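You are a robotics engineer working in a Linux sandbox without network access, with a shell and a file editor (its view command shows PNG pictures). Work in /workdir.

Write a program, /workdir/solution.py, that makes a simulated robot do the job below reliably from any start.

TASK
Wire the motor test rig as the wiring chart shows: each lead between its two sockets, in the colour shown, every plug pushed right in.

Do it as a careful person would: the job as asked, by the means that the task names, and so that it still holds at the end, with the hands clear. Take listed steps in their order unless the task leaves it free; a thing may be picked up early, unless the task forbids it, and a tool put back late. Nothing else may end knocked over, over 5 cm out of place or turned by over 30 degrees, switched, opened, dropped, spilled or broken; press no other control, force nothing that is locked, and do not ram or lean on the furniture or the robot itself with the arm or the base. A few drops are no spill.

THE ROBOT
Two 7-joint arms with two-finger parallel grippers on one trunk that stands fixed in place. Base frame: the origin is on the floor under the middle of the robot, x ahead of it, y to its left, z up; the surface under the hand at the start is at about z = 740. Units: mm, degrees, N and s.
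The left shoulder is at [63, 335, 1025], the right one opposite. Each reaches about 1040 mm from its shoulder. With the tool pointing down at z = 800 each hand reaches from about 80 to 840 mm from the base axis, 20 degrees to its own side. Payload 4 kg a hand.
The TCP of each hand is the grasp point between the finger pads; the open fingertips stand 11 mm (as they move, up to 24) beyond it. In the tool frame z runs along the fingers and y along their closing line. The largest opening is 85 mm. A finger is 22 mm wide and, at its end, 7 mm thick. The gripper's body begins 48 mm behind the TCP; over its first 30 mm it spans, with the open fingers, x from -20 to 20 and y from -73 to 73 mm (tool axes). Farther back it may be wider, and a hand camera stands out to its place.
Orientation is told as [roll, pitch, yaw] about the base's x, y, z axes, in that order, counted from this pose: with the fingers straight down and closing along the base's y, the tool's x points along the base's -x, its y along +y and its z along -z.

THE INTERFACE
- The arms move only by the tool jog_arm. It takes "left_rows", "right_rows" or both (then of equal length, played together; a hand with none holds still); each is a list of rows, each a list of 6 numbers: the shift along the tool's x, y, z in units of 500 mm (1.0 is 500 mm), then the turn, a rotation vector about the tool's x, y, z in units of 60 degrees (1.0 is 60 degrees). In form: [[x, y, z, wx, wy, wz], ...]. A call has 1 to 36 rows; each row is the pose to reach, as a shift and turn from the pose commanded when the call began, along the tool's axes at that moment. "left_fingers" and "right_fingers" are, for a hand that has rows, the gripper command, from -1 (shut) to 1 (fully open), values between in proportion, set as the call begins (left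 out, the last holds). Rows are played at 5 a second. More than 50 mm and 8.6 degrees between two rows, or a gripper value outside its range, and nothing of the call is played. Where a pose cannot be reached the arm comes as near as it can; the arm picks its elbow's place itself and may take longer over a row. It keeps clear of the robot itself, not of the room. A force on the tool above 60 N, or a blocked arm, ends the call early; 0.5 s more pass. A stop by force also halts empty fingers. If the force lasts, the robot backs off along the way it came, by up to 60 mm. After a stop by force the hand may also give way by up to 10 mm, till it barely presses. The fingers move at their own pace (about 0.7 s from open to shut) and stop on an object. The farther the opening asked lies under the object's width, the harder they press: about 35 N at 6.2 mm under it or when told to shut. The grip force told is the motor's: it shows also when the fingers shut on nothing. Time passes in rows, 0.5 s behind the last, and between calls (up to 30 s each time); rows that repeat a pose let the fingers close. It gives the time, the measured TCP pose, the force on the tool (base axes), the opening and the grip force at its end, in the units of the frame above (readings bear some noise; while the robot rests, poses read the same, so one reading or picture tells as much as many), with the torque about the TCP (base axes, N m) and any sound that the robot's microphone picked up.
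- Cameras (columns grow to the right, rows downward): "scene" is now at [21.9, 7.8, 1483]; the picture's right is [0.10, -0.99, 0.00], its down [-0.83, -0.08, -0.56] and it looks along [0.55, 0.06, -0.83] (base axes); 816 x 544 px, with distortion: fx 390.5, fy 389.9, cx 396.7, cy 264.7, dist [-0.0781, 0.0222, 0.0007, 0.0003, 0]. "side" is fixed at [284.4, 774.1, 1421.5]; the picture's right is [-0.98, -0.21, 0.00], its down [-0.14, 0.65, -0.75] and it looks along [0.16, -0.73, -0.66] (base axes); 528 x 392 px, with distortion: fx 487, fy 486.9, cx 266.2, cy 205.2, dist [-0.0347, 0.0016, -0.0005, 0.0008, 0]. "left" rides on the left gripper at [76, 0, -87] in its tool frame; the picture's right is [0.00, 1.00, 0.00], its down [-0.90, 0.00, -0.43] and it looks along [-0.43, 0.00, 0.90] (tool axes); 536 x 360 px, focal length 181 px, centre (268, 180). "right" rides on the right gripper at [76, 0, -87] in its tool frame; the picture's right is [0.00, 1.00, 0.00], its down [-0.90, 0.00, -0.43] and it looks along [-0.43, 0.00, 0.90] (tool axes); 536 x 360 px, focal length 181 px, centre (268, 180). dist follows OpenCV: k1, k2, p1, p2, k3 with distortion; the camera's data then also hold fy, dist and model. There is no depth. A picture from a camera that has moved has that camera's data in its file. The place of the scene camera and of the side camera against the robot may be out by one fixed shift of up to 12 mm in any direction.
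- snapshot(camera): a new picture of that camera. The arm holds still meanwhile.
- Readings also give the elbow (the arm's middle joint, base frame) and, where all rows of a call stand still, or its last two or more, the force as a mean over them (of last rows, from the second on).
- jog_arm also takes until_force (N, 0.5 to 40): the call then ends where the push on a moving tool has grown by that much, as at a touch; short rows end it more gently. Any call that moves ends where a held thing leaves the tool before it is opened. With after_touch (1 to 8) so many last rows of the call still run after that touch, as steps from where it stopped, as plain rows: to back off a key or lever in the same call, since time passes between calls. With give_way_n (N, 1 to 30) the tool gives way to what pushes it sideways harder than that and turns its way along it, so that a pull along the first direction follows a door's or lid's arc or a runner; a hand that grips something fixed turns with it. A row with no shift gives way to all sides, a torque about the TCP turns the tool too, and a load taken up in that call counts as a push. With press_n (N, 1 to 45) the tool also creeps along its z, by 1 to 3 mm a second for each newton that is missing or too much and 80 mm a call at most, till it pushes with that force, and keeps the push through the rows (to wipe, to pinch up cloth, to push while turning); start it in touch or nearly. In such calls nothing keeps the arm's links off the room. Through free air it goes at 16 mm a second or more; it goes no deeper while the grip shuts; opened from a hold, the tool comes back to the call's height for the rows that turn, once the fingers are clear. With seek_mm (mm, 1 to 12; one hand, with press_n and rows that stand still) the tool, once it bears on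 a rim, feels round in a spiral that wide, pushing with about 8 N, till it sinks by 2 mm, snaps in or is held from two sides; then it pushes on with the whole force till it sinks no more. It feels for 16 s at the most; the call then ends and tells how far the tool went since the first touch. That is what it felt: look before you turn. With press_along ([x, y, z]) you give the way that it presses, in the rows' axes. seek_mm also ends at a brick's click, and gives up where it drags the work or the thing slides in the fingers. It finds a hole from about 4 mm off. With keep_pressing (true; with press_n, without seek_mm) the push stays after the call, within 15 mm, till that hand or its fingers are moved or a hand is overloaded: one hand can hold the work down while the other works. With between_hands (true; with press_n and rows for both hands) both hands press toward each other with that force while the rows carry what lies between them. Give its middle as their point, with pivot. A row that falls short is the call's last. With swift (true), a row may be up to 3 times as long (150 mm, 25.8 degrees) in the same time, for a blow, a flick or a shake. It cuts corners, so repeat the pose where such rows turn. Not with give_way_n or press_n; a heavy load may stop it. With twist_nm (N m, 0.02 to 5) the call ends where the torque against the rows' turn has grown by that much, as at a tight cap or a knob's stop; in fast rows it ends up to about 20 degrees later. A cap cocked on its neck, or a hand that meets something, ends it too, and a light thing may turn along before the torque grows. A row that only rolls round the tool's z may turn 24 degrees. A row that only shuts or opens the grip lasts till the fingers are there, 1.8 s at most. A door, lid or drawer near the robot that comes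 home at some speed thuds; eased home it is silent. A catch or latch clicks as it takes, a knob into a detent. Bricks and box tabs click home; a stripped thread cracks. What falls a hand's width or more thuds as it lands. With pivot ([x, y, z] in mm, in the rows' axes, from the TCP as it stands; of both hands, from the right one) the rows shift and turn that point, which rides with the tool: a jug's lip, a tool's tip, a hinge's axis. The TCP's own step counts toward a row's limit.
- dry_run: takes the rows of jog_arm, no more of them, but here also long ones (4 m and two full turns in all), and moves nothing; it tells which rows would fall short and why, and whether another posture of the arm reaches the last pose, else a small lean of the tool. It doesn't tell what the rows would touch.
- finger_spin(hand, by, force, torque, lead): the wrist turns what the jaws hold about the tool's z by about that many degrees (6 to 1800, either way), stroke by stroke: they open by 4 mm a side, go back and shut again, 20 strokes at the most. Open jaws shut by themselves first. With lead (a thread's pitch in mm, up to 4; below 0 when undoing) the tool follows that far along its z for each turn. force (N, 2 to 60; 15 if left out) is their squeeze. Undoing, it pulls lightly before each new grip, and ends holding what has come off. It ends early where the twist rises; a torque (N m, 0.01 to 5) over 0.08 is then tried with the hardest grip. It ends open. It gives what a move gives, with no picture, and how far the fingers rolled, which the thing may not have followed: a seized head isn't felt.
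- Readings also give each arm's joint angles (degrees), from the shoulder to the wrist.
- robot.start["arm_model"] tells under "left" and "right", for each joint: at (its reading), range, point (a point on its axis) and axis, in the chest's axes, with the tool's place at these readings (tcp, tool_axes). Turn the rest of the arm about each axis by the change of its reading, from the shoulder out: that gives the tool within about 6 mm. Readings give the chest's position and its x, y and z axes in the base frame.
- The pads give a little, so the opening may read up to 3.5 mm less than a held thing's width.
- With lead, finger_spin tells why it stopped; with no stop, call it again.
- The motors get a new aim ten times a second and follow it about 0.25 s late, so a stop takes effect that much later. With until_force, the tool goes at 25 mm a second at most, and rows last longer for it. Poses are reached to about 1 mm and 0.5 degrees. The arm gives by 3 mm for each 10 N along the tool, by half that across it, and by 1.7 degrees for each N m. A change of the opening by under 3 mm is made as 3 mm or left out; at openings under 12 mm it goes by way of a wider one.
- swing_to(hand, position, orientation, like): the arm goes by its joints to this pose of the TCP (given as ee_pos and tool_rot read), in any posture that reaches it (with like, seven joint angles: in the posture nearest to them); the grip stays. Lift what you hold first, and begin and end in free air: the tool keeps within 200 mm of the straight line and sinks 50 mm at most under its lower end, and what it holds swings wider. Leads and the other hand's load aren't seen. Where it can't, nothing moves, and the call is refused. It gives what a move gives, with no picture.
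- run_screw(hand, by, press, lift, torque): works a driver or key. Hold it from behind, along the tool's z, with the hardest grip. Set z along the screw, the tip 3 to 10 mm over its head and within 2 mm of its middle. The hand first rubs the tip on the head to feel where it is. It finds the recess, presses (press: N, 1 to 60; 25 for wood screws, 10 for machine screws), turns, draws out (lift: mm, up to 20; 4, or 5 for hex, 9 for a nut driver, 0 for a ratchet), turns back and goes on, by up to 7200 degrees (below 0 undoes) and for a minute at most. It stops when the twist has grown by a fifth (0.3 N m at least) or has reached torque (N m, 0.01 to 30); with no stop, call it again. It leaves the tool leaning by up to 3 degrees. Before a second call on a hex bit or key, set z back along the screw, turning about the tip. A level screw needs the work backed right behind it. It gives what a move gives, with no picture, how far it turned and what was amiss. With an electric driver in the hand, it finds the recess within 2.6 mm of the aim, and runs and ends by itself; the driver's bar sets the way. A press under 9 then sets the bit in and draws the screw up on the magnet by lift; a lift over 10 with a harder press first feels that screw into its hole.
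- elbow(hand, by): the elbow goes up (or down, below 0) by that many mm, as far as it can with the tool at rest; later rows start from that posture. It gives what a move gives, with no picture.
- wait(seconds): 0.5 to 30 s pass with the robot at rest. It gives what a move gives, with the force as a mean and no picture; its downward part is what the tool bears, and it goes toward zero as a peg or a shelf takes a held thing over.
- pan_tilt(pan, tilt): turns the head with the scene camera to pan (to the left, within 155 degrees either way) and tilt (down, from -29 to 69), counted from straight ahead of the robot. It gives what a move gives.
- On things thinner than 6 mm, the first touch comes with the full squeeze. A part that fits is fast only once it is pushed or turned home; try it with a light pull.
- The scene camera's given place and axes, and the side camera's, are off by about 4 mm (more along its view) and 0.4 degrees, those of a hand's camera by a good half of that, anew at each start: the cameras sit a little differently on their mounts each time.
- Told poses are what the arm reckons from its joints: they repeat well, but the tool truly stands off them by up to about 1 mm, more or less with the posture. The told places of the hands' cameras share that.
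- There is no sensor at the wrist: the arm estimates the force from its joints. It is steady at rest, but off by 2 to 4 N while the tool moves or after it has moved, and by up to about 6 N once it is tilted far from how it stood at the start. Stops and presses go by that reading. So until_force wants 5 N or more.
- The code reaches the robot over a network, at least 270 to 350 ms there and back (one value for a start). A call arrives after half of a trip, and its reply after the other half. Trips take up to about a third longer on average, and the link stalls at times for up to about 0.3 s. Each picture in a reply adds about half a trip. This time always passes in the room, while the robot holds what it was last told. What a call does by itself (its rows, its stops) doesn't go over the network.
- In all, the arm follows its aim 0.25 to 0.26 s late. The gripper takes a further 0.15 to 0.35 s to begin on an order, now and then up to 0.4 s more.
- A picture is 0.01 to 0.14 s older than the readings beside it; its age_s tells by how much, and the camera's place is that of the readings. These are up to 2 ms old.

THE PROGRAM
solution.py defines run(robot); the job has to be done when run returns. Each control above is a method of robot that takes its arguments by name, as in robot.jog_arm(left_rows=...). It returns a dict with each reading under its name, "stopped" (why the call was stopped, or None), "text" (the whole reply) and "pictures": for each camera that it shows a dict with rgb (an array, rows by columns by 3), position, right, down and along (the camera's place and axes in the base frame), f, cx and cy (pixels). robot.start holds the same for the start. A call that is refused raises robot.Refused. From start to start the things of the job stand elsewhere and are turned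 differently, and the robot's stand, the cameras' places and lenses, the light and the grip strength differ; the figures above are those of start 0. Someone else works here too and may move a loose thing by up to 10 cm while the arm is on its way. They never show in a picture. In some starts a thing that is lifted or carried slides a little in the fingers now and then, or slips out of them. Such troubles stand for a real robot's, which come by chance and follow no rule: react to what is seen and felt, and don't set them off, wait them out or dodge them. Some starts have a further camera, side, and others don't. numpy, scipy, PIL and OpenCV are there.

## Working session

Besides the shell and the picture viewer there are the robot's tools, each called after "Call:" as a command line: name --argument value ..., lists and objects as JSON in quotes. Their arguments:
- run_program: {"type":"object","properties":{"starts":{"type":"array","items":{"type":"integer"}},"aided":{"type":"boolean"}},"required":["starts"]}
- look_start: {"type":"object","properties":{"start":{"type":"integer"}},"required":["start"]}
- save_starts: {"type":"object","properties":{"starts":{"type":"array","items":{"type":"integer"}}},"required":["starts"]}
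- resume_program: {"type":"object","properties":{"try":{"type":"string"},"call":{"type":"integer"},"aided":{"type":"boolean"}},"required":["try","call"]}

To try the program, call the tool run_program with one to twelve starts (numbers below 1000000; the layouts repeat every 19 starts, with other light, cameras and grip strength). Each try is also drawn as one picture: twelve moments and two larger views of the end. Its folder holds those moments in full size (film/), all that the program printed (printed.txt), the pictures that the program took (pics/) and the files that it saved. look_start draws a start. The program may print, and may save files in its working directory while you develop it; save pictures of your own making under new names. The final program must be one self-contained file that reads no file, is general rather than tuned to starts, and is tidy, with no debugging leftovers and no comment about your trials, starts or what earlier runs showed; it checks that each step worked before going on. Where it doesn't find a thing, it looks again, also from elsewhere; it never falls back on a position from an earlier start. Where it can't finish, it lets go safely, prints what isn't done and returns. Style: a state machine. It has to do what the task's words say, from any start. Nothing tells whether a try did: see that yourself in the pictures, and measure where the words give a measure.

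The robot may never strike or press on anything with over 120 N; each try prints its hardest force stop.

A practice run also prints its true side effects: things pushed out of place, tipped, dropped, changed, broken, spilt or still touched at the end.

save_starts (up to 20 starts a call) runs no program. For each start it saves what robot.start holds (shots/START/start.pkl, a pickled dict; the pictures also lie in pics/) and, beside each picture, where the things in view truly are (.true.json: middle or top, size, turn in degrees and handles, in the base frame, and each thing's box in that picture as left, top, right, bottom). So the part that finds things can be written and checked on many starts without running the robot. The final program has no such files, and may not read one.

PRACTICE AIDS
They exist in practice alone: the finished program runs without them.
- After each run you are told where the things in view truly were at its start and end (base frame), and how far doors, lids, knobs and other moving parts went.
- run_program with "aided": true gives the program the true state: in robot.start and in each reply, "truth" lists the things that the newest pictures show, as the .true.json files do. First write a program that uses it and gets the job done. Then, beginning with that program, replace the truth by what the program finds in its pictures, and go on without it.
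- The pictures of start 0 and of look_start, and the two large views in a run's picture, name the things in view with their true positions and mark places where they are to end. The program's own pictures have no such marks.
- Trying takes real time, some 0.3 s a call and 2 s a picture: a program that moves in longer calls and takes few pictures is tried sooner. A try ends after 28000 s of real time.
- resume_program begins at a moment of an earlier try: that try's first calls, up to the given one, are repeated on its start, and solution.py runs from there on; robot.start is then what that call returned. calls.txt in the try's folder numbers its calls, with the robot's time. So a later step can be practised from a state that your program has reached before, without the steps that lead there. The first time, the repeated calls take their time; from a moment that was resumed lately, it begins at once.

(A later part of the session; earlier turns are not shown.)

```bash
cd /workdir && ls && wc -l src/* && cat mk.sh && cat src/a_head.py src/b_view.py
```

```text
an1.py
an2.py
an3.py
an4.py
base.py
common.py
held.pkl
held_data.py
lib.py
mk.sh
pics
runs
shots
sl.py
solution.py
src
start0
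t1.py
t2.py
t3.py
t4.py
t5.py
t6.py
t7.py
v
   89 src/a_head.py
  106 src/b_view.py
   99 src/c2_chart.py
  119 src/c_board.py
   73 src/d2_held.py
   72 src/d2_lying.py
   76 src/d_plugs.py
   29 src/dev.py
  136 src/e_hand.py
  524 src/h_main.py
    8 src/short.py
   55 src/v1_main.py
   92 src/v2_main.py
    8 src/x1.py
 1486 total
#!/bin/bash
cd /workdir/src; P="a_head.py b_view.py c_board.py c2_chart.py d_plugs.py $(ls d2_*.py 2>/dev/null) e_hand.py"
cat $P "$@" > ../solution.py; cat $P $(ls f_*.py g_*.py 2>/dev/null) > ../lib.py
"""Wire the motor test rig as its wiring chart shows.

Lengths are mm, angles degrees, and places are in the robot's base frame unless said otherwise.
"""
import cv2
import numpy as np
from scipy import ndimage
from scipy.optimize import least_squares
from scipy.spatial.transform import Rotation

# The rig's board: sockets as (away from the user, to the left), from the middle of the driver's row.
SOCKETS = {
    "BATTERY -": (92, 100), "BATTERY +": (92, 56), "IN": (92, 6), "OUT": (92, -38), "SIG": (92, -100),
    "GND": (48, 56), "V+": (48, -56), "PWM": (48, -100),
    "A+": (0, 100), "A-": (0, 56), "B+": (0, -56), "B-": (0, -100),
    "MOTOR 1 +": (-52, 100), "MOTOR 1 -": (-52, 56), "MOTOR 2 +": (-52, -56), "MOTOR 2 -": (-52, -100),
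}
# The grey rings round them belong to a print that is a little smaller than the board.
RINGS = {name: 0.985 * np.array(at) + (0.3, 0.0) for name, at in SOCKETS.items()}
DRIVER = (27.0, 0.0)            # middle of the red driver module
RING_RADIUS = 6.9
BOARD_HEIGHT = 35.0
BOARD_SPAN = (-100, 160, -130, 130)
PARTS = (                       # what stands on the board: its span, its height, and the colour of its body
    ((-78, -54, -31, 31), 27, None), ((5, 51, -23, 23), 12, "red"), ((31, 47, -13, 13), 22, "black"),
    ((129, 155, 38, 118), 18, "black"), ((126, 158, -36, 4), 25, "red"), ((126, 150, -109, -85), 17, "black"),
)
TABLE_GUESS = 740.0

# The chart: how it leans back, and the size and height (along the card) of its drawing of the board.
CHART_LEAN, CHART_SCALE, CHART_RISE = 30.0, 0.995, 107.5

# The racks and the plugs.
RACK_HEIGHT, RACK_WIDTH, RACK_PITCH, RACK_SLOTS = 18.0, 20.0, 40.0, 8
PLUG_RADIUS, BODY_LENGTH, PIN_LENGTH = 6.5, 32.0, 15.0
CORD_HEIGHT = 8.0               # where the cord leaves the body, above its foot
COLOURS = ("yellow", "blue", "green", "red", "black")

# The gripper.
PAD_POINT = 13.5                # where a plug's axis crosses the pads, beyond the TCP
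GRIP_HEIGHT = 23.0              # and how far that lies above the foot of its body
GRIP_OPENING = 27.0
CAMERA_OFFSET = 76.0            # of a hand's camera, along the tool's x
WRIST_LENGTH, ARM_REACH = 309.5, 712.0

# The work.
SURVEY_POSES = (((40, 120, 130), 30, 0, 0), ((10, 30, 90), 45, 20, 0), ((30, 40, 80), 70, 0, 20),
                ((20, 175, 130), 90, 0, 0))     # (from the board, yaw, pitch, roll) for the left hand
CARRY_HEIGHT = 44.0             # of a carried plug's tip over the board
CORD_WAY = 115.0                # cords are led outward and a little toward the user, away from the free sockets
STEEPEST_HOLD = 70.0            # the most that a held plug may lean to be stood up in the rack
LOOSE_SCORE = 0.7               # the least score of a lying plug, its pin included
MAX_TRIES = 10

UP = np.array([0.0, 0.0, 1.0])
TOOL_DOWN = np.diag([-1.0, 1.0, -1.0])


def unit(v):
    return np.asarray(v, float) / np.linalg.norm(v, axis=-1, keepdims=True)


def heading(angle):
    """The level unit vector at this angle from the base's x."""
    a = np.radians(angle)
    return np.stack([np.cos(a), np.sin(a), np.zeros_like(a)], -1)


def bearing(v):
    return float(np.degrees(np.arctan2(v[1], v[0])))


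def wrap(angle):
    return (angle + 180.0) % 360.0 - 180.0


def turn(axis, angle):
    return Rotation.from_rotvec(np.asarray(axis, float) * angle, degrees=True).as_matrix()


def tool_axes(yaw, pitch=0.0, roll=0.0):
    """The tool's axes as columns. A positive pitch lifts the camera's side away from the table."""
    return Rotation.from_euler("xyz", [roll, pitch, yaw], degrees=True).as_matrix() @ TOOL_DOWN


def ramp(x, low, high):
    return np.clip((x - low) / (high - low), 0.0, 1.0)


# ---------------------------------------------------------------------------------------- pictures

class View:
    """A picture with its camera. `mount` corrects the camera's told place (shift, turn; own axes)."""

    def __init__(self, picture, mount=np.zeros(6), white=None):
        self.picture = picture
        self.rgb = np.asarray(picture["rgb"], np.float32)
        self.white = white
        self._maps = {}
        self.set_mount(mount)

    def set_mount(self, mount):
        told = np.stack([self.picture[k] for k in ("right", "down", "along")], 1)
        self.position = np.asarray(self.picture["position"], float) + told @ mount[:3]
        self.axes = told @ Rotation.from_rotvec(mount[3:], degrees=True).as_matrix()

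    def project(self, points):
        p = self.picture
        d = (np.asarray(points, float) - self.position) @ self.axes
        depth = np.maximum(d[..., 2], 1e-3)
        x, y = np.clip(d[..., 0] / depth, -3, 3), np.clip(d[..., 1] / depth, -3, 3)
        if p.get("dist") is not None:
            k1, k2, p1, p2, k3 = p["dist"]
            r = x * x + y * y
            gain = 1 + k1 * r + k2 * r ** 2 + k3 * r ** 3
            x, y = (x * gain + 2 * p1 * x * y + p2 * (r + 2 * x * x),
                    y * gain + p1 * (r + 2 * y * y) + 2 * p2 * x * y)
        return np.stack([p["f"] * x + p["cx"], p.get("fy", p["f"]) * y + p["cy"]], -1)

    def on_level(self, pixels, z):
        """Where the rays of a hand camera's pixels meet the level z."""
        p = self.picture
        xy = (np.asarray(pixels, float) - [p["cx"], p["cy"]]) / p["f"]
        rays = np.concatenate([xy, np.ones_like(xy[..., :1])], -1) @ self.axes.T
        return self.position + rays * ((z - self.position[2]) / rays[..., 2:])

    def sees(self, points, margin=2):
        uv = self.project(points)
        size = np.array(self.rgb.shape[1::-1])
        return np.all((uv >= margin) & (uv < size - margin - 1), -1)

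    def shows(self, points):
        """Whether a hand camera sees the points past its nearly shut fingers."""
        u, v = np.moveaxis(self.project(points) - (self.picture["cx"], self.picture["cy"]), -1, 0)
        return self.sees(points, 12) & ((v < 8) | (np.abs(u) > 45 + 1.45 * v))

    def sample(self, image, points):
        """The image's values at these places; 0 outside the picture."""
        uv = self.project(points)
        coords = [uv[..., 1], uv[..., 0]]
        if image.ndim == 2:
            return ndimage.map_coordinates(image, coords, order=1)
        return np.stack([ndimage.map_coordinates(image[..., k], coords, order=1) for k in range(3)], -1)

    @property
    def grey(self):
        if "grey" not in self._maps:
            self._maps["grey"] = self.rgb.mean(2)
        return self._maps["grey"]

    def likeness(self, colour):
        if colour not in self._maps:
            smooth = cv2.GaussianBlur(self.rgb, (0, 0), 0.6)
            self._maps[colour] = likeness(smooth / self.white, colour).astype(np.float32)
        return self._maps[colour]

    def patches(self, colour):
        """Like `likeness`, but black counts only where it is darker than what lies around it."""
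        if ("patches", colour) not in self._maps:
            patches = self.likeness(colour).copy()
            if colour == "black":
                grey = cv2.GaussianBlur(self.grey, (0, 0), 0.8) + 3
                around = cv2.morphologyEx(grey, cv2.MORPH_CLOSE, cv2.getStructuringElement(cv2.MORPH_ELLIPSE, (27, 27)))
                patches *= ramp(1 - grey / around, 0.12, 0.35)
            self._maps["patches", colour] = patches
        return self._maps["patches", colour]

    def hide(self, colour, corners):
        """Take a known thing out of the patches of its colour."""
        if np.all((corners - self.position) @ self.axes[:, 2] > 10):
            cv2.fillConvexPoly(self.patches(colour), cv2.convexHull(self.project(corners).round().astype(np.int32)), 0)


def likeness(rgb, colour):
    """How much each pixel (white is 1, 1, 1) looks like the colour, from 0 to 1."""
    r, g, b = rgb[..., 0], rgb[..., 1], rgb[..., 2]
    top = np.maximum(np.maximum(r, g), b)
    scale = top + 0.04
    if colour == "yellow":
        return ramp((np.minimum(r, g) - b) / scale, 0.22, 0.45)
    if colour == "red":
        return ramp((r - np.maximum(g, b)) / scale, 0.25, 0.5) * ramp(np.abs(g - b) / scale, 0.3, 0.15)
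    if colour == "blue":
        return ramp((b - np.maximum(r, g)) / scale, 0.12, 0.3)
    if colour == "green":
        return ramp((g - np.maximum(r, b)) / scale, 0.08, 0.28)
    spread = top - np.minimum(np.minimum(r, g), b)
    return ramp(top, 0.5, 0.28) * ramp(spread, 0.14, 0.07)


def level_grid(x_range, y_range, z, step):
    x, y = np.meshgrid(np.arange(*x_range, step), np.arange(*y_range, step), indexing="ij")
    return np.stack([x, y, np.full_like(x, z, dtype=float)], -1)
```

```bash
cd /workdir && cat src/h_main.py
```

```text
# ----------------------------------------------------------------------------------------- the job

class End:
    """One plug of a lead: where it is and where it has to go."""

    def __init__(self, hand, colour, slot, socket, standing):
        self.hand, self.colour, self.slot, self.socket = hand, colour, slot, socket
        self.standing = standing    # whether it is thought to stand in its slot
        self.laid_at = None         # where it was put down on the table
        self.partner = None
        self.done, self.tries = False, 0
        self.failed_grips = []


def grip_place(foot, axes):
    """Where the TCP grips the upright plug with this foot."""
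    return foot + GRIP_HEIGHT * UP - PAD_POINT * axes[:, 2]


def loose_grips(plug):
    """Ways to grip a lying plug, as (kind, cost, yaw, pitch, opening, where the middle of the fingertips goes)."""
    aside = heading(plug.yaw + 90)
    for opening, shift in (26, 0), (24, 3), (24, -3), (18, 0), (17, 3.5), (17, -3.5):
        for twist in (0, 10, -10):
            cost = 0.4 * (26 - opening) + abs(shift) + 0.4 * abs(twist)
            for about, pitch in (0, -30), (0, -22), (0, 0), (180, 0), (0, 15), (180, -15):
                steepness = 90 + pitch - plug.slope
                kind = "slanted" if about == 0 and steepness <= STEEPEST_HOLD else "across"
                extra = 0.5 * max(0, steepness - 60) if kind == "slanted" else 25 + 0.2 * abs(pitch)
                middle = plug.foot + (GRIP_HEIGHT + min(0, pitch) * (about == 0) / 7.5) * plug.axis + shift * aside
                yield kind, cost + extra, plug.yaw + about + twist, pitch, opening, middle
    for shift in (0, 3, -3, 6, -6):
        for about in (90, -90):
            middle = plug.middle - PIN_LENGTH / 2 * plug.axis + shift * aside
            yield "endwise", 38 + abs(shift) + abs(plug.slope), plug.yaw + about, 0, 58, middle


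class Wiring:
    """The state machine. Each state is a method that returns the next one."""

    def __init__(self, robot):
        self.robot = robot
        self.hands = [Hand(robot, name) for name in ("left", "right")]
        self.unsurveyed = list(self.hands)
        self.board = self.chart = None
        self.wires, self.ends, self.racks = [], [], {}
        self.hand = self.end = None             # who works, and on which plug
        self.hold = self.loose = None           # how that plug is held, or how it lies
        self.spin = self.yaw = 0.0              # how it is to be turned, and the tool's yaw for setting it in
        self.target = self.depth = None         # the hole, and how far the tip was felt to be below the TCP
        self.attempts = self.inspections = 0

    def run(self):
        state = self.study_chart
        while state is not None:
            print('=====', state.__name__, self.end and self.end.socket)
            state = state()

    # ---- what is known of the rig

    def free_sockets(self):
        taken = {end.socket for end in self.ends if end.done}
        return [name for name in SOCKETS if name not in taken]

    def upright_plugs(self):
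        """The colour and the foot of each plug that stands in a rack or a socket."""
        return [(end.colour, self.board.socket(end.socket) if end.done else end.slot)
                for end in self.ends if end.done or end.standing]

    def ground(self, points):
        """The height of whatever stands under each point, leads aside."""
        board = self.board
        x, y, _ = board.local(points).T
        height = np.full(len(points), board.table)
        for (x0, x1, y0, y1), top, _ in ((BOARD_SPAN, 0, None),) + PARTS:
            height[(x > x0 - 1) & (x < x1 + 1) & (y > y0 - 1) & (y < y1 + 1)] = board.origin[2] + top
        for slots in self.racks.values():
            along, across = (points - slots.mean(0)) @ unit(slots[-1] - slots[0]), points - slots[0]
            across = across @ np.cross(UP, unit(slots[-1] - slots[0]))
            height[(np.abs(along) < RACK_PITCH * 4.2) & (np.abs(across) < RACK_WIDTH / 2 + 1)] = slots[0, 2]
        for _, foot in self.upright_plugs():
            height[np.linalg.norm((points - foot)[:, :2], axis=1) < PLUG_RADIUS + 3] = foot[2] + BODY_LENGTH
        return height

    def strain(self, place, axes, yaw, opening=GRIP_OPENING):
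        """How awkward a pose is for the working hand: its last joint, its reach and the chart count."""
        hand = self.hand
        wound = hand.wound(place, yaw)
        joint = 0.3 * max(0, 35 - wound, wound - 140) + 10 * max(0, 14 - wound, wound - 346)
        stretch = hand.stretch(np.r_[place[:2], self.board.origin[2] + 95], axes)
        room = self.chart.clearance(place + hand_shape(opening) @ axes.T).min()
        return joint + 2 * max(0, stretch) + 3 * max(0, 14 - room)

    def overlap(self, place, axes, opening):
        """How deep the hand would reach into the rig in this pose."""
        points = place + hand_shape(opening) @ axes.T
        return max(0.0, (self.ground(points) - points[:, 2]).max())

    def track_board(self, view, search=True, afresh=False):
        """Correct the board's place by the free sockets in view; search for it if they aren't as expected."""
        board, rings = self.board, find_rings(view, self.board, self.free_sockets())
        if search and (afresh or not rings):
            moved, _ = search_board(view, self.board, 110, 12)
            found = find_rings(view, moved, self.free_sockets())
            print('searched', moved.pose - self.board.pose, len(found), len(rings))
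            if len(found) > len(rings):
                board, rings = moved, found
        if rings:
            self.board = fit_board(view, rings, board)
        return rings

    def take_turn(self, hand):
        """One arm works at a time, with the other out of its way."""
        if self.hand not in (None, hand):
            self.hand.park()
        self.hand = hand
        return hand

    def look_down(self, spot):
        """A picture from right above the spot, or from as near to that as the reach and the chart allow."""
        hand, height = self.hand, self.board.origin[2] + 70
        axes = tool_axes(hand.side * 90)
        place = hand.within_reach(np.r_[spot[:2], height] - CAMERA_OFFSET * axes[:, 0], axes)
        while self.chart.clearance(place + hand_shape(GRIP_OPENING) @ axes.T).min() < 15:
            place[0] -= 5
        hand.travel(place, axes, height, opening=GRIP_OPENING)
        return hand.look()

    # ---- states: getting to know the rig

    def study_chart(self):
        for hand in self.hands:
            hand.park()
        for pan, tilt in (None, None), (8, 50), (-10, 45), (20, 58), (0, 38):
            if pan is not None:
                self.robot.pan_tilt(pan=pan, tilt=tilt)
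            view = View(self.robot.snapshot(camera="scene")["pictures"]["scene"])
            self.board, score = search_board(view, Board(575, 0, TABLE_GUESS + BOARD_HEIGHT, 0), 330, 30)
            self.chart = search_chart(view, self.board)
            self.wires = (self.chart and read_chart(view, self.chart)) or []
            print('chart', pan, score, self.board.pose, len(self.wires))
            if self.wires:
                return self.survey
        return self.finish

    def survey(self):
        """Calibrate the next hand's camera on the board, and list the plugs in the rack on its side."""
        hand = self.take_turn(self.unsurveyed.pop(0))
        side, views, rings = hand.side, [], []
        for offset, yaw, pitch, roll in SURVEY_POSES:
            axes = tool_axes(side * yaw, pitch, side * roll)
            place = hand.within_reach(self.board.origin + np.multiply(offset, (1, side, 1)), axes)
            hand.travel(place, axes, self.board.origin[2] + (80 if views else 150))
            views.append(hand.look())
            board, _ = search_board(views[-1], self.board, *((12, 1.5) if rings else (110, 9)))
            found = find_rings(views[-1], board, self.free_sockets())
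            if len(found) >= 3:
                self.board = fit_board(views[-1], found, board, free_height=True)
                found = find_rings(views[-1], self.board, self.free_sockets())
            rings.append(found)
            print(self.board.pose, len(found))
        hand.mount, self.board = calibrate(views, rings, self.board)
        hand.white = views[-1].white = paper_white(views[0], self.board, rings[0])
        print('mount', hand.mount, self.board.pose, 'white', hand.white)
        slots, colours, scores = find_rack(views[-1], self.board, side)
        self.racks[hand] = slots
        print(slots[0], slots[-1], colours, scores)
        for k, colour in enumerate(colours):
            taken = {end.socket for end in self.ends}
            wires = [wire[1:] for wire in self.wires if wire[0] == colour and wire[1] not in taken]
            if wires:
                sockets = max(wires, key=lambda names: side * sum(SOCKETS[name][1] for name in names))
                sockets = sorted(sockets, key=lambda name: (SOCKETS[name][0], -side * SOCKETS[name][1]))
                pair = [End(hand, colour, slots[i], name, scores[i] > 0.3) for i, name in enumerate(sockets, 2 * k)]
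                pair[0].partner, pair[1].partner = pair[1], pair[0]
                self.ends += pair
        return self.choose

    def choose(self):
        """Plugs that lie about come first; the rest go from the near end of the rack to the far one."""
        waiting = [end for end in self.ends if not end.done and end.tries < MAX_TRIES]
        if self.hand.popped or not waiting:
            return self.inspect
        self.end = min(waiting, key=lambda end: end.standing or end.laid_at is not None)
        self.end.tries += 1
        self.take_turn(self.end.hand)
        return self.find if self.end.standing else self.search

    # ---- states: from the rack to the socket

    def attitudes(self, foot, target, spin):
        """Yaws for gripping and for inserting, `spin` apart if possible, and a pitch that suits both."""
        side, best = self.hand.side, (np.inf,)
        for pitch in range(0, -31, -3):
            for yaw in range(-20, 161, 5):
                for slack in (0, -10, 10, -20, 20, -40, 40):
                    yaws = side * yaw, side * (yaw + slack) + spin
                    cost = 0.5 * abs(pitch) + 0.3 * abs(slack) + 0.02 * abs(side * yaws[1] - 60)
                    for at, angle in zip((foot, target), yaws):
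                        if cost < best[0]:
                            axes = tool_axes(angle, pitch)
                            cost += self.strain(grip_place(at, axes), axes, angle)
                    best = min(best, (cost, *yaws, pitch))
        return best[1:]

    def find(self):
        """Look closely at the plug in its slot, and at the way its cord leaves it."""
        hand, end = self.hand, self.end
        socket = self.board.socket(end.socket)
        yaw, _, pitch = self.attitudes(end.slot, socket, 0)
        axes = tool_axes(yaw, pitch)
        hand.travel(grip_place(end.slot, axes) + 45 * UP + 15 * heading(yaw), axes, self.board.origin[2] + 75,
                    opening=GRIP_OPENING)
        view = hand.look()
        foot, score = fit_standing([view], end.colour, end.slot)
        cord = cord_bearing(view, end.colour, foot)
        print('plug', foot, foot - end.slot, round(score, 2), 'cord', cord)
        if score < 0.4:
            end.standing = False
            return self.search
        end.slot = foot
        way = np.clip(hand.side * bearing(foot - socket), CORD_WAY + hand.side * self.board.yaw, 150)
        self.spin = np.clip(wrap(hand.side * way - (hand.side * 90 if cord is None else cord)), -110, 110)
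        return self.pick

    def pick(self):
        hand, end = self.hand, self.end
        yaw, self.yaw, pitch = self.attitudes(end.slot, self.board.socket(end.socket), self.spin)
        axes = tool_axes(yaw, pitch)
        place = grip_place(end.slot, axes)
        if hand.move((place + 28 * UP, axes)) and hand.move((place, axes), step=12):
            hand.grip(0)
            if 11.0 < hand.opening < 13.6:
                self.hold = Hold(hand.axes.T @ (end.slot - hand.position) * (1, 0, 1), -pitch)
                print('hold', self.hold.foot, self.hold.lean)
                return self.carry
        print('! bad grip', end.socket, hand.opening)
        hand.grip(GRIP_OPENING)
        hand.rise(45)
        return self.choose

    def over(self, target, height):
        """The pose that holds the plug upright with its tip this high over the target."""
        axes = tool_axes(self.yaw, -self.hold.lean)
        return target + height * UP + axes @ (self.hand.bias - self.hold.tip), axes

    def holding(self):
        return self.hand.opening > 8

    def sunk(self):
        """How far the held plug's tip is below the rim of the target."""
        return self.target[2] - (self.hand.position + self.hand.axes @ self.hold.tip)[2]

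    def carry(self):
        hand = self.hand
        self.end.standing = False
        self.depth, self.attempts = None, 0
        place, axes = self.over(self.board.socket(self.end.socket), CARRY_HEIGHT)
        hand.move(hand.position + 25 * UP, np.r_[hand.position[:2], place[2]], (place, axes), step=20)
        return self.aim if self.holding() else self.lost

    def aim(self):
        """Correct the hold and the socket's place by pictures from over the socket."""
        hand = self.hand
        for high in (True, False):
            if not high:
                hand.move(self.over(self.board.socket(self.end.socket), 10), step=12, until_force=12)
            if not self.holding():
                return self.lost
            view = hand.look()
            before = self.board
            rings = self.track_board(view, search=high, afresh=self.attempts >= 2)
            hold = measure_hold(view, self.end.colour, hand.pose, self.hold, self.depth)
            print('aim', len(rings), self.end.socket in rings, self.board.pose - before.pose, hold and (hold.tip - self.hold.tip, round(hold.lean - self.hold.lean, 1)))
            self.hold, self.depth = hold or self.hold, None
            if high and np.linalg.norm(self.board.origin - before.origin) > 10:
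                hand.move(self.over(self.board.socket(self.end.socket), CARRY_HEIGHT))
        self.target = self.board.socket(self.end.socket)
        return self.insert

    def feel_for_hole(self, spiral):
        """Touch down on the target and feel round for its hole. True once the pin is well in."""
        hand = self.hand
        hand.move(self.over(self.target, 5), step=10, until_force=12)
        if self.holding():
            hand.move(self.over(self.target, -8), step=2, until_force=6)
        print('touch', round(self.sunk(), 1))
        if self.holding() and self.sunk() > -2.5:
            hand.press(10, seek_mm=spiral)
        print('sought', round(self.sunk(), 1))
        return self.holding() and self.sunk() > 6

    def insert(self):
        """Set the pin in its socket and push the plug home, giving way sideways so that it doesn't jam."""
        hand = self.hand
        if not self.feel_for_hole(4):
            if not self.holding():
                return self.lost
            self.attempts += 1
            self.depth = hand.position[2] - self.target[2]
            print('! no hole', self.end.socket, round(self.sunk(), 1))
            hand.rise(CARRY_HEIGHT)
            return self.aim if self.attempts < 4 else self.stand
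        snapped = hand.heard("snap")
        hand.press(20, rows=8, give_way_n=1)
        snapped |= hand.heard("snap")
        miss = hand.axes.T @ ((hand.position - self.over(self.target, 0)[0]) * (1, 1, 0))
        print('RESULT', self.end.socket, snapped, round(self.sunk(), 1), 'miss', miss, 'bias', hand.bias)
        if snapped:
            hand.misses.append(hand.bias + miss)
        self.end.done = snapped
        hand.grip(GRIP_OPENING)
        hand.rise(50)
        return self.choose if snapped else self.seat

    def press_top(self, end):
        """Push on the top of a plug in its socket with the shut fingertips. True if it is home."""
        hand = self.hand
        top = self.board.socket(end.socket) + BODY_LENGTH * UP
        yaw, _, pitch = self.attitudes(top, top, 0)
        axes = tool_axes(yaw, pitch)
        place = top - finger_reach(0) * axes[:, 2]
        hand.travel(place + 22 * UP, axes, top[2] + 45, opening=0)
        touched = not hand.move(place - 4 * UP, step=3, until_force=6)
        print('top touch', hand.position - place)
        if touched:
            hand.press(22, rows=8, give_way_n=1)
        proud = hand.position[2] - place[2]
        home = touched and (hand.heard("snap") or abs(proud) < 2.5)
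        print('! top', end.socket, hand.heard("snap"), round(proud, 1))
        hand.rise(45)
        return home

    def seat(self):
        self.end.done = self.press_top(self.end)
        return self.choose

    # ---- states: a plug that lies about

    def lost(self):
        """The plug has left the fingers. It may have dropped back into its slot."""
        print('! lost', self.end.socket, self.hand.reply['stopped'], self.hand.position)
        self.hand.grip(max(GRIP_OPENING, self.hand.opening))
        self.end.standing = True
        return self.find

    def look_for_loose(self, spots):
        """Pictures from over the spots, without the things that could be taken for the lost plug."""
        colour, views = self.end.colour, [self.look_down(spot) for spot in spots]
        for view in views:
            for foot in (foot for shade, foot in self.upright_plugs() if shade == colour):
                view.hide(colour, outline(view, foot, UP, 1.5))
            for span, top, _ in (part for part in PARTS if part[2] == colour):
                corners = self.board.place([(x, y) for x in span[:2] for y in span[2:]])
                view.hide(colour, np.r_[corners, corners + top / 2 * UP])
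        return views

    def examine(self, place):
        """Look closely at what may be the lost plug; give it if it is."""
        offsets = (-55, 0), (0, -45 * self.hand.side), (45, 0)
        views = self.look_for_loose([place[:2] + offset for offset in offsets])
        spots = spot_loose(views, self.end.colour, [(at - 40, at + 40) for at in place[:2]], [place[2] - PLUG_RADIUS])
        fits = [fit_loose(views, self.end.colour, spot) for spot in [place] + spots[:2]]
        plug, score = max(fits, key=lambda fit: fit[1])
        print('examine', place, round(score, 2), plug and (plug.middle - 7.5 * plug.axis, round(wrap(plug.yaw)), round(plug.slope)))
        return plug if score > LOOSE_SCORE else None

    def search(self):
        """Look for the plug where it was laid, then between the rack and the board, on the board and outside."""
        hand, end, board = self.hand, self.end, self.board
        print('! search', self.end.socket)
        self.loose = None if end.laid_at is None else self.examine(end.laid_at)
        end.laid_at = None
        first, views, tried = self.racks[hand][0], [], []
        for outward in (-25, -135, 85, -245):
            if self.loose:
                break
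            views += self.look_for_loose([first + (ahead, hand.side * outward, 0) for ahead in (40, 150, 260)])
            self.track_board(views[-2], search=outward == -135)
            if self.stands_in_socket(end, views):
                return self.seat
            area = (first[0] - 70, first[0] + 400), sorted(first[1] + hand.side * np.array([-330, 220]))
            spots = spot_loose(views, end.colour, area, (board.table, board.origin[2]))
            spots = [spot for spot in spots if self.chart.clearance(spot) > 0
                     and self.ground(spot[None])[0] < spot[2] + 12]
            fits = sorted((fit_loose(views, end.colour, spot) for spot in spots[:10]), key=lambda fit: -fit[1])
            print('fits', [(p.middle, round(s, 2)) for p, s in fits[:4] if p])
            for plug, score in fits[:3]:
                if not self.loose and score > LOOSE_SCORE - 0.15 and all(np.linalg.norm(plug.middle - at) > 15 for at in tried):
                    tried.append(plug.middle)
                    self.loose = self.examine(plug.middle)
        if self.loose:
            return self.pick_loose
        end.standing, end.tries = True, end.tries + 2
        return self.choose

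    def stands_in_socket(self, end, views):
        foot = self.board.socket(end.socket)
        views = [view for view in views if view.shows(foot) and np.linalg.norm((view.position - foot)[:2]) < 130]
        scores = sorted(max(fit_standing([view], end.colour, foot + rise * UP, 2.0)[1] for rise in (0, 5))
                        for view in views)
        print('stands', end.socket, np.array(scores))
        return len(scores) >= 2 and scores[-2] > 0.4

    def lay_way(self):
        """The way a plug's pin should point on the table, to be gripped on the slant."""
        return self.hand.side * 25.0

    def pick_loose(self):
        """Grip the lying plug: on the slant if there is room, so that it can be stood up, else as it fits."""
        hand, end, plug = self.hand, self.end, self.loose
        floor = self.ground(plug.middle[None])[0]
        best = (np.inf,)
        for kind, cost, yaw, pitch, opening, middle in loose_grips(plug):
            axes = tool_axes(yaw, pitch)
            lowest = max(middle[2] - 9, min(floor + 1, middle[2] - 4)) + 11.5 * abs(axes[2, 0])
            place = np.r_[middle[:2], lowest] - finger_reach(opening) * axes[:, 2]
            cost += 20 * end.failed_grips.count(kind) + 4 * self.overlap(place, axes, opening)
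            cost += 0.5 * self.strain(place, axes, yaw, opening)
            wound = hand.wound(place, yaw) + hand.side * wrap(self.lay_way() - plug.yaw)
            cost += 0 if kind == "slanted" else 0.1 * max(0, 20 - wound, wound - 340) + 0.05 * abs(wound - 100)
            if cost < best[0]:
                best = cost, kind, place, axes, opening, yaw, pitch
        cost, kind, place, axes, opening, self.yaw, pitch = best
        print('! grip', kind, round(cost), 'yaw', round(wrap(self.yaw)), 'pitch', pitch, 'opening', opening, 'overlap', round(self.overlap(place, axes, opening), 1), place)
        width = BODY_LENGTH + PIN_LENGTH if kind == "endwise" else 2 * PLUG_RADIUS
        hand.travel(np.r_[place[:2], self.board.origin[2] + 70], axes, self.board.origin[2] + 70, opening=opening)
        hand.move((place + 14 * UP, axes), step=15, until_force=10)
        touched = not hand.move((place - 2 * UP, axes), step=3, until_force=6)
        print('down', hand.position - place, touched)
        if hand.position[2] < place[2] + 3:
            if touched:
                hand.jog([(hand.position + UP * (2.5 + finger_reach(width) - finger_reach(opening)), hand.axes)] * 2)
            hand.grip(0)
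            if width - 3.5 < hand.opening < width + 4:
                steepness = 90 + pitch - plug.slope
                self.hold = Hold(hand.axes.T @ (plug.foot - hand.position) * (1, 0, 1), -steepness)
                self.middle = hand.axes.T @ (plug.middle - hand.position), hand.axes, plug.yaw
                hand.move(hand.position + 25 * UP, np.r_[hand.position[:2], self.board.origin[2] + 95], step=15)
                if not self.holding():
                    end.failed_grips.append(kind)
                    return self.choose
                return self.stand if kind == "slanted" else self.lay_down
        print('! bad loose grip', hand.opening)
        end.failed_grips.append(kind)
        end.laid_at = plug.middle
        hand.grip(opening)
        hand.move(np.r_[hand.position[:2], self.board.origin[2] + 70], step=20)
        return self.search if end.tries < MAX_TRIES and not setattr(end, 'tries', end.tries + 1) else self.choose

    def lay_down(self):
        """Put the plug on the open table outside the rack, turned so that it can be gripped on the slant."""
        hand, end = self.hand, self.end
        middle, axes, yaw = self.middle
        axes = turn(UP, wrap(self.lay_way() - yaw)) @ axes
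        spot = self.clear_spot()
        place = spot - axes @ middle
        hand.travel(place + 25 * UP, axes, self.board.origin[2] + 95, step=25)
        if self.holding():
            hand.move(place - 1 * UP, step=4, until_force=6)
            end.laid_at = spot
        print('! laid', spot, self.holding(), hand.position - place)
        hand.grip(max(GRIP_OPENING, hand.opening + 14))
        hand.move(np.r_[hand.position[:2], self.board.origin[2] + 70], step=20)
        return self.choose

    def clear_spot(self):
        end = self.end
        return np.r_[end.slot[:2] + (20, self.hand.side * 105), self.board.table + PLUG_RADIUS]

    def stand(self):
        """Stand the held plug in the farthest free slot of the rack, from where it can be gripped afresh."""
        hand, end = self.hand, self.end
        taken = [foot for _, foot in self.upright_plugs()]
        self.target = [slot for slot in self.racks[hand] if all(np.linalg.norm(slot - at) > 15 for at in taken)][-1]
        costs = {}
        for self.yaw in hand.side * np.arange(20.0, 136.0, 5.0):
            pose = self.over(self.target, -PIN_LENGTH)
            costs[self.yaw] = (self.strain(*pose, self.yaw) + 4 * self.overlap(*pose, GRIP_OPENING)
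                               + abs(self.hold.lean) / 200 * abs(hand.side * self.yaw - 130))
        self.yaw = min(costs, key=costs.get)
        print('! stand', self.target, self.yaw, round(costs[self.yaw]), self.hold.foot, round(self.hold.lean))
        hand.travel(*self.over(self.target, 30), self.board.origin[2] + 95, step=25)
        hand.look()
        for spiral in (5, 8, 8):
            if self.holding() and self.feel_for_hole(spiral):
                hand.grip(GRIP_OPENING)
                hand.move(hand.position - 30 * hand.axes[:, 2], hand.position - 30 * hand.axes[:, 2] + 50 * UP, step=15)
                end.slot, end.standing = self.target, True
                return self.choose
            hand.rise(15)
        print('! no stand')
        if not self.holding():
            return self.lost
        hand.rise(60)
        return self.lay_down

    # ---- states: the end

    def inspect(self):
        """See that the plugs on the working hand's side are in their sockets; after a pop, push each again."""
        hand = self.hand
        self.inspections += 1
        spots = [self.board.place(np.multiply(at, (1, hand.side))) for at in ((-60, 45), (20, 45), (100, 45), (90, -15))]
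        views = [self.look_down(spot) for spot in spots]
        popped, hand.popped = hand.popped, False
        for end in self.ends:
            if end.hand is hand and end.done and (popped or not self.stands_in_socket(end, views)):
                end.done = self.stands_in_socket(end, views) and self.press_top(end)
                print('! inspected', end.socket, end.done)
        if self.inspections < 12 and any(not end.done and end.tries < MAX_TRIES for end in self.ends):
            return self.choose
        return self.survey if self.unsurveyed else self.finish

    def finish(self):
        if self.hand is not None:
            self.hand.park()
        missing = self.free_sockets()
        print("Not done: no plug is home in " + ", ".join(missing) if missing else "Done: every lead is wired.")
        self.robot.snapshot(camera='scene')


def run(robot):
    Wiring(robot).run()
```

```bash
cd /workdir && cat src/c_board.py src/c2_chart.py src/d_plugs.py
```

```text
# --------------------------------------------------------------------------------------- the board

class Board:
    """The pose of the board's top."""

    def __init__(self, x, y, z, yaw):
        self.origin, self.yaw = np.array([x, y, z], float), float(yaw)

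    @property
    def pose(self):
        return np.r_[self.origin, self.yaw]

    @property
    def table(self):
        return self.origin[2] - BOARD_HEIGHT

    def place(self, local):
        local = np.asarray(local, float)
        return self.origin + local[..., :1] * heading(self.yaw) + local[..., 1:2] * heading(self.yaw + 90)

    def local(self, points):
        d = np.asarray(points, float) - self.origin
        return np.stack([d @ heading(self.yaw), d @ heading(self.yaw + 90), d[..., 2]], -1)

    def socket(self, name):
        return self.place(SOCKETS[name])


def search_board(view, guess, reach, swing):
    """Match the pattern of sockets and the red driver within this shift and turn of the guess."""
    step = 2.0
    x, y, z = guess.origin
    grid = level_grid((x - reach - 130, x + reach + 130), (y - reach - 130, y + reach + 130), z, step)
    rgb = view.sample(view.rgb, grid).astype(np.float32) + 8
    grey = np.log(rgb.mean(2))
    around = cv2.morphologyEx(cv2.blur(grey, (2, 2)), cv2.MORPH_CLOSE, np.ones((9, 9)), anchor=(4, 4))
    spots = np.clip(around - cv2.blur(grey, (5, 5)), 0, 0.4) / 0.4
    spots = spots - cv2.blur(spots, (13, 13))
    red = cv2.blur(ramp((rgb[..., 0] - rgb[..., 1:].max(2)) / rgb[..., 0], 0.3, 0.5), (19, 19))
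    marks = [(spots, at, 1.0) for at in RINGS.values()] + [(red, DRIVER, 5.0)]
    best = (-np.inf, None)
    for yaw in guess.yaw + np.arange(-swing, swing + 0.1, 1.5):
        frame, score = Board(0, 0, 0, yaw), -100.0 * (np.abs(grid - guess.origin).max(2) > reach)
        for image, at, weight in marks:
            shift = np.round(frame.place(at)[:2] / step)
            score += weight * ndimage.shift(image, -shift, order=0)
        i = np.unravel_index(np.argmax(score), score.shape)
        if score[i] > best[0]:
            best = (score[i], Board(*grid[i], yaw))
    return best[1], float(best[0])


def find_ring(view, guess):
    """The pixel of the middle of the socket ring near the guess, or None if no clean ring is there."""
    spokes = heading(np.arange(0, 360, 10.0))
    design = np.c_[spokes[:, :2], np.ones(len(spokes))]
    middle = np.array(guess, float)
    for reach in (3.6, 2.6, 2.0, 2.0):
        radii = RING_RADIUS + np.arange(-reach, reach + 0.01, 0.25)
        points = middle + spokes[:, None] * radii[None, :, None]
        if not view.sees(points).all():
            return None
        profile = ndimage.gaussian_filter1d(view.sample(view.grey, points), 1.0, axis=1)
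        rise = np.diff(profile, axis=1)
        near_peak = np.abs(np.arange(rise.shape[1]) - rise.argmax(1)[:, None]) <= 4
        weight = np.clip(rise - 0.5 * rise.max(1, keepdims=True), 0, None) * near_peak
        edge = (weight * (radii[1:] + radii[:-1]) / 2).sum(1) / (weight.sum(1) + 1e-9)
        good = np.ones(len(spokes), bool)
        for _ in range(3):
            fit = np.linalg.lstsq(design[good], edge[good], rcond=None)[0]
            error = np.abs(edge - design @ fit)
            good = error < max(0.25, 2.5 * np.median(error))
        middle[:2] += fit[:2]
    contrast = np.median(profile[:, 2] / (profile[:, -1] + 1e-9))
    if (error < 0.4).sum() < 28 or abs(fit[2] - RING_RADIUS) > 0.6 or not 0.4 < contrast < 0.87:
        return None
    return view.project(middle)


def find_rings(view, board, names):
    found = {name: find_ring(view, board.place(RINGS[name])) for name in names}
    return {name: pixel for name, pixel in found.items() if pixel is not None}


def fit_board(view, rings, board, free_height=False):
    """Move the board so that its sockets fall on the rings that were found."""
    local = np.array([RINGS[name] for name in rings])
    pixels = np.array(list(rings.values()))
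    slack = np.array([20.0, 20.0, 20.0 if free_height else 0.02, 1.0])

    def misfit(pose):
        error = view.project(Board(*pose).place(local)) - pixels
        return np.r_[error.ravel() / 0.15, (pose - board.pose) / slack]

    return Board(*least_squares(misfit, board.pose, loss="soft_l1").x)


def calibrate(views, rings, board):
    """Find how a hand camera sits on its mount, and the board, from views in different attitudes."""
    def misfit(x):
        pose, errors = Board(*x[6:10]), [x[:3] / 3.0, x[3:6] / 0.3, x[10:] / 0.3]
        for view, found, wobble in zip(views, rings, x[10:].reshape(-1, 3)):
            view.set_mount(x[:6])
            if found:
                places = pose.place([RINGS[name] for name in found]) + wobble
                errors.append((view.project(places) - np.array(list(found.values()))).ravel() / 0.12)
        return np.concatenate(errors)

    x = least_squares(misfit, np.r_[np.zeros(6), board.pose, np.zeros(3 * len(views))], loss="soft_l1").x
    misfit(x)
    return x[:6], Board(*x[6:10])


def paper_white(view, board, names):
    """The colour of the board's white print round these sockets."""
    points = np.array([board.socket(name) for name in names])[:, None] + 10 * heading(np.arange(0, 360, 20.0))
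    return np.percentile(view.sample(view.rgb, points).reshape(-1, 3), 70, axis=0)


# --------------------------------------------------------------------------------------- the chart

class Chart:
    """The leaning card. Its drawing repeats the board's sockets; x, y lie on the table below its middle."""

    def __init__(self, x, y, z, yaw, lean=CHART_LEAN):
        self.foot, self.yaw, self.lean = np.array([x, y, z], float), float(yaw), float(lean)
        self.slope = np.cos(np.radians(lean)) * UP + np.sin(np.radians(lean)) * heading(yaw)

    def place(self, local):
        local = np.asarray(local, float) * CHART_SCALE
        return self.foot + (local[..., :1] + CHART_RISE) * self.slope + local[..., 1:2] * heading(self.yaw + 90)

    def clearance(self, points):
        """How far the points lie in front of the card."""
        return (np.asarray(points, float) - self.foot) @ np.cross(self.slope, heading(self.yaw + 90))


def ink_dots(view, chart, local, step):
    """A map of dot-sized marks on the card."""
    paper = view.sample(view.rgb.min(2), chart.place(local)).astype(np.float32) + 5
    size = int(22 / step) | 1
    ink = 1 - paper / cv2.morphologyEx(paper, cv2.MORPH_CLOSE, np.ones((size, size)))
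    size = int(7 / step) | 1
    return cv2.morphologyEx(np.clip(ink, 0, 0.65), cv2.MORPH_OPEN, np.ones((size, size))) / 0.65


def search_chart(view, board):
    """Find the chart behind the board. None unless every dot of its drawing shows."""
    step, dots = 2.5, np.array(list(SOCKETS.values()))
    local = level_grid((-200, 260), (-450, 450), 0, step)[..., :2]
    best = (-np.inf,)
    for behind in range(140, 420, 45):
        for yaw in range(-32, 33, 4):
            chart = Chart(board.origin[0] + behind, board.origin[1], board.table, yaw)
            ink = cv2.blur(ink_dots(view, chart, local, step), (3, 3))
            score = sum(ndimage.shift(ink, -np.round(dot / step), order=0) for dot in dots)
            i = np.unravel_index(np.argmax(score), score.shape)
            if score[i] > best[0]:
                best = (score[i], chart, local[i])
    _, chart, shift = best
    patch = level_grid((-20, 20.1), (-20, 20.1), 0, 1.0)[..., :2]
    middles = []
    for dot in dots + shift:
        weight = ink_dots(view, chart, dot + patch, 1.0) ** 2 * (np.linalg.norm(patch, axis=-1) < 10)
        if weight.sum() < 35:
            return None
        middles.append(dot + (weight[..., None] * patch).sum((0, 1)) / weight.sum())
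    pixels = view.project(chart.place(middles))

    def misfit(x):
        error = view.project(Chart(x[0], x[1], board.table, x[2], x[3]).place(dots)) - pixels
        return np.r_[error.ravel(), (x[3] - CHART_LEAN) / 2]

    fit = least_squares(misfit, [*chart.foot[:2], chart.yaw, CHART_LEAN], loss="soft_l1")
    return Chart(*fit.x[:2], board.table, *fit.x[2:]) if np.abs(fit.fun).max() < 2.0 else None


def read_chart(view, chart):
    """The drawn wires as (colour, socket, socket), or None unless all sockets pair up clearly."""
    corner = np.array([-100.0, -140.0])
    card = view.sample(view.rgb, chart.place(corner + level_grid((0, 240), (0, 280), 0, 1.0)[..., :2]))
    card = card / cv2.blur(cv2.morphologyEx(cv2.blur(card, (3, 3)), cv2.MORPH_CLOSE, np.ones((25, 25))), (15, 15))

    def print_at(local):
        coords = np.moveaxis(local - corner, -1, 0)
        return np.stack([ndimage.map_coordinates(card[..., k], coords, order=1) for k in range(3)], -1)

    core = level_grid((-2, 2.1), (-2, 2.1), 0, 2.0)[..., :2].reshape(-1, 2)
    shade, colour_of = {}, {}
    for name, dot in SOCKETS.items():
        shade[name] = print_at(dot + core).mean(0)
        match = [likeness(shade[name], colour) for colour in COLOURS]
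        if max(match) < 0.4:
            return None
        colour_of[name] = COLOURS[int(np.argmax(match))]

    def line_strength(a, b):
        """How well some gently bowed line of their colour joins two dots."""
        start, span = np.array(SOCKETS[a]), np.subtract(SOCKETS[b], SOCKETS[a])
        length, across = np.linalg.norm(span), unit([-span[1], span[0]])
        t = np.linspace(9 / length, 1 - 9 / length, 24)[:, None]
        bows = np.linspace(-0.2, 0.2, 33)[:, None, None] * length * 4 * t * (1 - t) * across
        ink = 1 - print_at(start + t * span + bows)
        tint = 1 - shade[a]
        amount = ink @ tint / (tint @ tint) - np.linalg.norm(np.cross(ink, unit(tint)), axis=-1)
        return np.percentile(amount, 30, axis=1).max()

    names = list(SOCKETS)
    pairs = [(line_strength(a, b), a, b) for i, a in enumerate(names) for b in names[:i]
             if colour_of[a] == colour_of[b]]
    wires, free = [], set(names)
    for strength, a, b in sorted(pairs, reverse=True):
        if strength > 0.2 and {a, b} <= free:
            wires.append((colour_of[a], a, b))
            free -= {a, b}
    return None if free else wires


# --------------------------------------------------------------------------------------- the plugs

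def outline(view, foot, axis, grow):
    """Points round a plug's body as the view sees it, `grow` outside its edge.

    `foot` is the middle of the body's end at the pin and `axis` points from there to its top.
    """
    foot = np.asarray(foot, float)[..., None, :]
    axis = np.asarray(axis, float)[..., None, :]
    sight = unit(foot + axis * BODY_LENGTH / 2 - view.position)
    side = unit(np.cross(sight, axis) + 1e-9)
    ahead = np.cross(axis, side)
    lengthwise = np.cross(side, sight)
    towards_top = np.sign((lengthwise * axis).sum(-1, keepdims=True) + 1e-9)
    facing = np.sign((ahead * lengthwise).sum(-1, keepdims=True) + 1e-9) * towards_top
    arc = np.radians(np.linspace(-75, 75, 7))[:, None]
    rim = PLUG_RADIUS * (np.sin(arc) * side + np.cos(arc) * ahead * facing)
    rim = rim + grow * (np.sin(arc) * side + np.cos(arc) * lengthwise * towards_top)
    flank = foot + axis * np.linspace(2, BODY_LENGTH - 2, 6)[:, None]
    edge = (PLUG_RADIUS + grow) * side
    return np.concatenate([foot - rim, foot + axis * BODY_LENGTH + rim, flank + edge, flank - edge], -2)


def body_score(view, image, foot, axis=UP, band=1.5):
    """How well a plug's body in this pose matches a map of its colour, up to 1."""
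    inside = view.sample(image, outline(view, foot, axis, -band))
    core = view.sample(image, outline(view, foot, axis, -4.5))
    outside = view.sample(image, outline(view, foot, axis, band))
    return 0.6 * inside.mean(-1) + 0.4 * core.mean(-1) - outside.mean(-1)


def fit_standing(views, colour, guess, reach=4.0):
    """The foot of the upright plug near the guess, and its score."""
    best = np.array(guess, float)
    for span, step in ((reach, 1.0), (1.0, 0.2)):
        feet = best + level_grid((-span, span + 0.01), (-span, span + 0.01), 0, step).reshape(-1, 3)
        score = np.mean([body_score(view, view.likeness(colour), feet) for view in views], 0)
        weight = np.clip(score - score.max() + 0.02, 0, None)
        best = feet[np.argmax(score)] if step == 1.0 else weight @ feet / weight.sum()
    return best, float(score.max())


def find_rack(view, board, side):
    """Find the row of plugs on one side of the board: its slots, and each pair's colour and score."""
    step = 2.5
    x, y = board.origin[:2]
    grid = level_grid((x - 270, x + 290), sorted((y + side * 125, y + side * 290)), board.table + RACK_HEIGHT, step)
    maps = np.array([body_score(view, view.likeness(colour), grid, band=2.5) for colour in COLOURS])
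    best = (-np.inf,)
    for yaw in np.arange(-15, 15.1, 0.5):
        offsets = np.arange(RACK_SLOTS)[:, None] * RACK_PITCH * heading(yaw)
        slots = np.array([ndimage.shift(maps, np.r_[0, -np.round(o[:2] / step)], order=0) for o in offsets])
        pairs = (slots[::2] + slots[1::2]) / 2
        total = pairs.max(1).sum(0)
        i, j = np.unravel_index(np.argmax(total), total.shape)
        if total[i, j] > best[0]:
            best = (total[i, j], grid[i, j] + offsets, pairs[:, :, i, j])
    colours = [COLOURS[k] for k in best[2].argmax(1)]
    fits = [fit_standing([view], colours[k // 2], slot) for k, slot in enumerate(best[1])]
    feet, scores = np.array([f[0] for f in fits]), np.array([f[1] for f in fits])
    index = np.arange(RACK_SLOTS)
    line = np.polyfit(index, feet, 1, w=np.clip(scores - 0.25, 0.01, None))
    return line[1] + index[:, None] * line[0], colours, scores


def cord_bearing(view, colour, foot):
    """The way the cord leaves an upright plug, or None if it doesn't show."""
    angles = np.arange(0.0, 360.0, 5.0)
    rays = foot + CORD_HEIGHT * UP + heading(angles)[:, None] * np.arange(9.0, 24.0, 2.0)[:, None]
    aside = 4.5 * heading(angles + 90)[:, None]
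    image = view.likeness(colour)
    ridge = view.sample(image, rays) - np.maximum(view.sample(image, rays + aside), view.sample(image, rays - aside))
    score = np.clip(ridge, 0, None).mean(1)
    return float(angles[np.argmax(score)]) if score.max() > 0.25 else None
```

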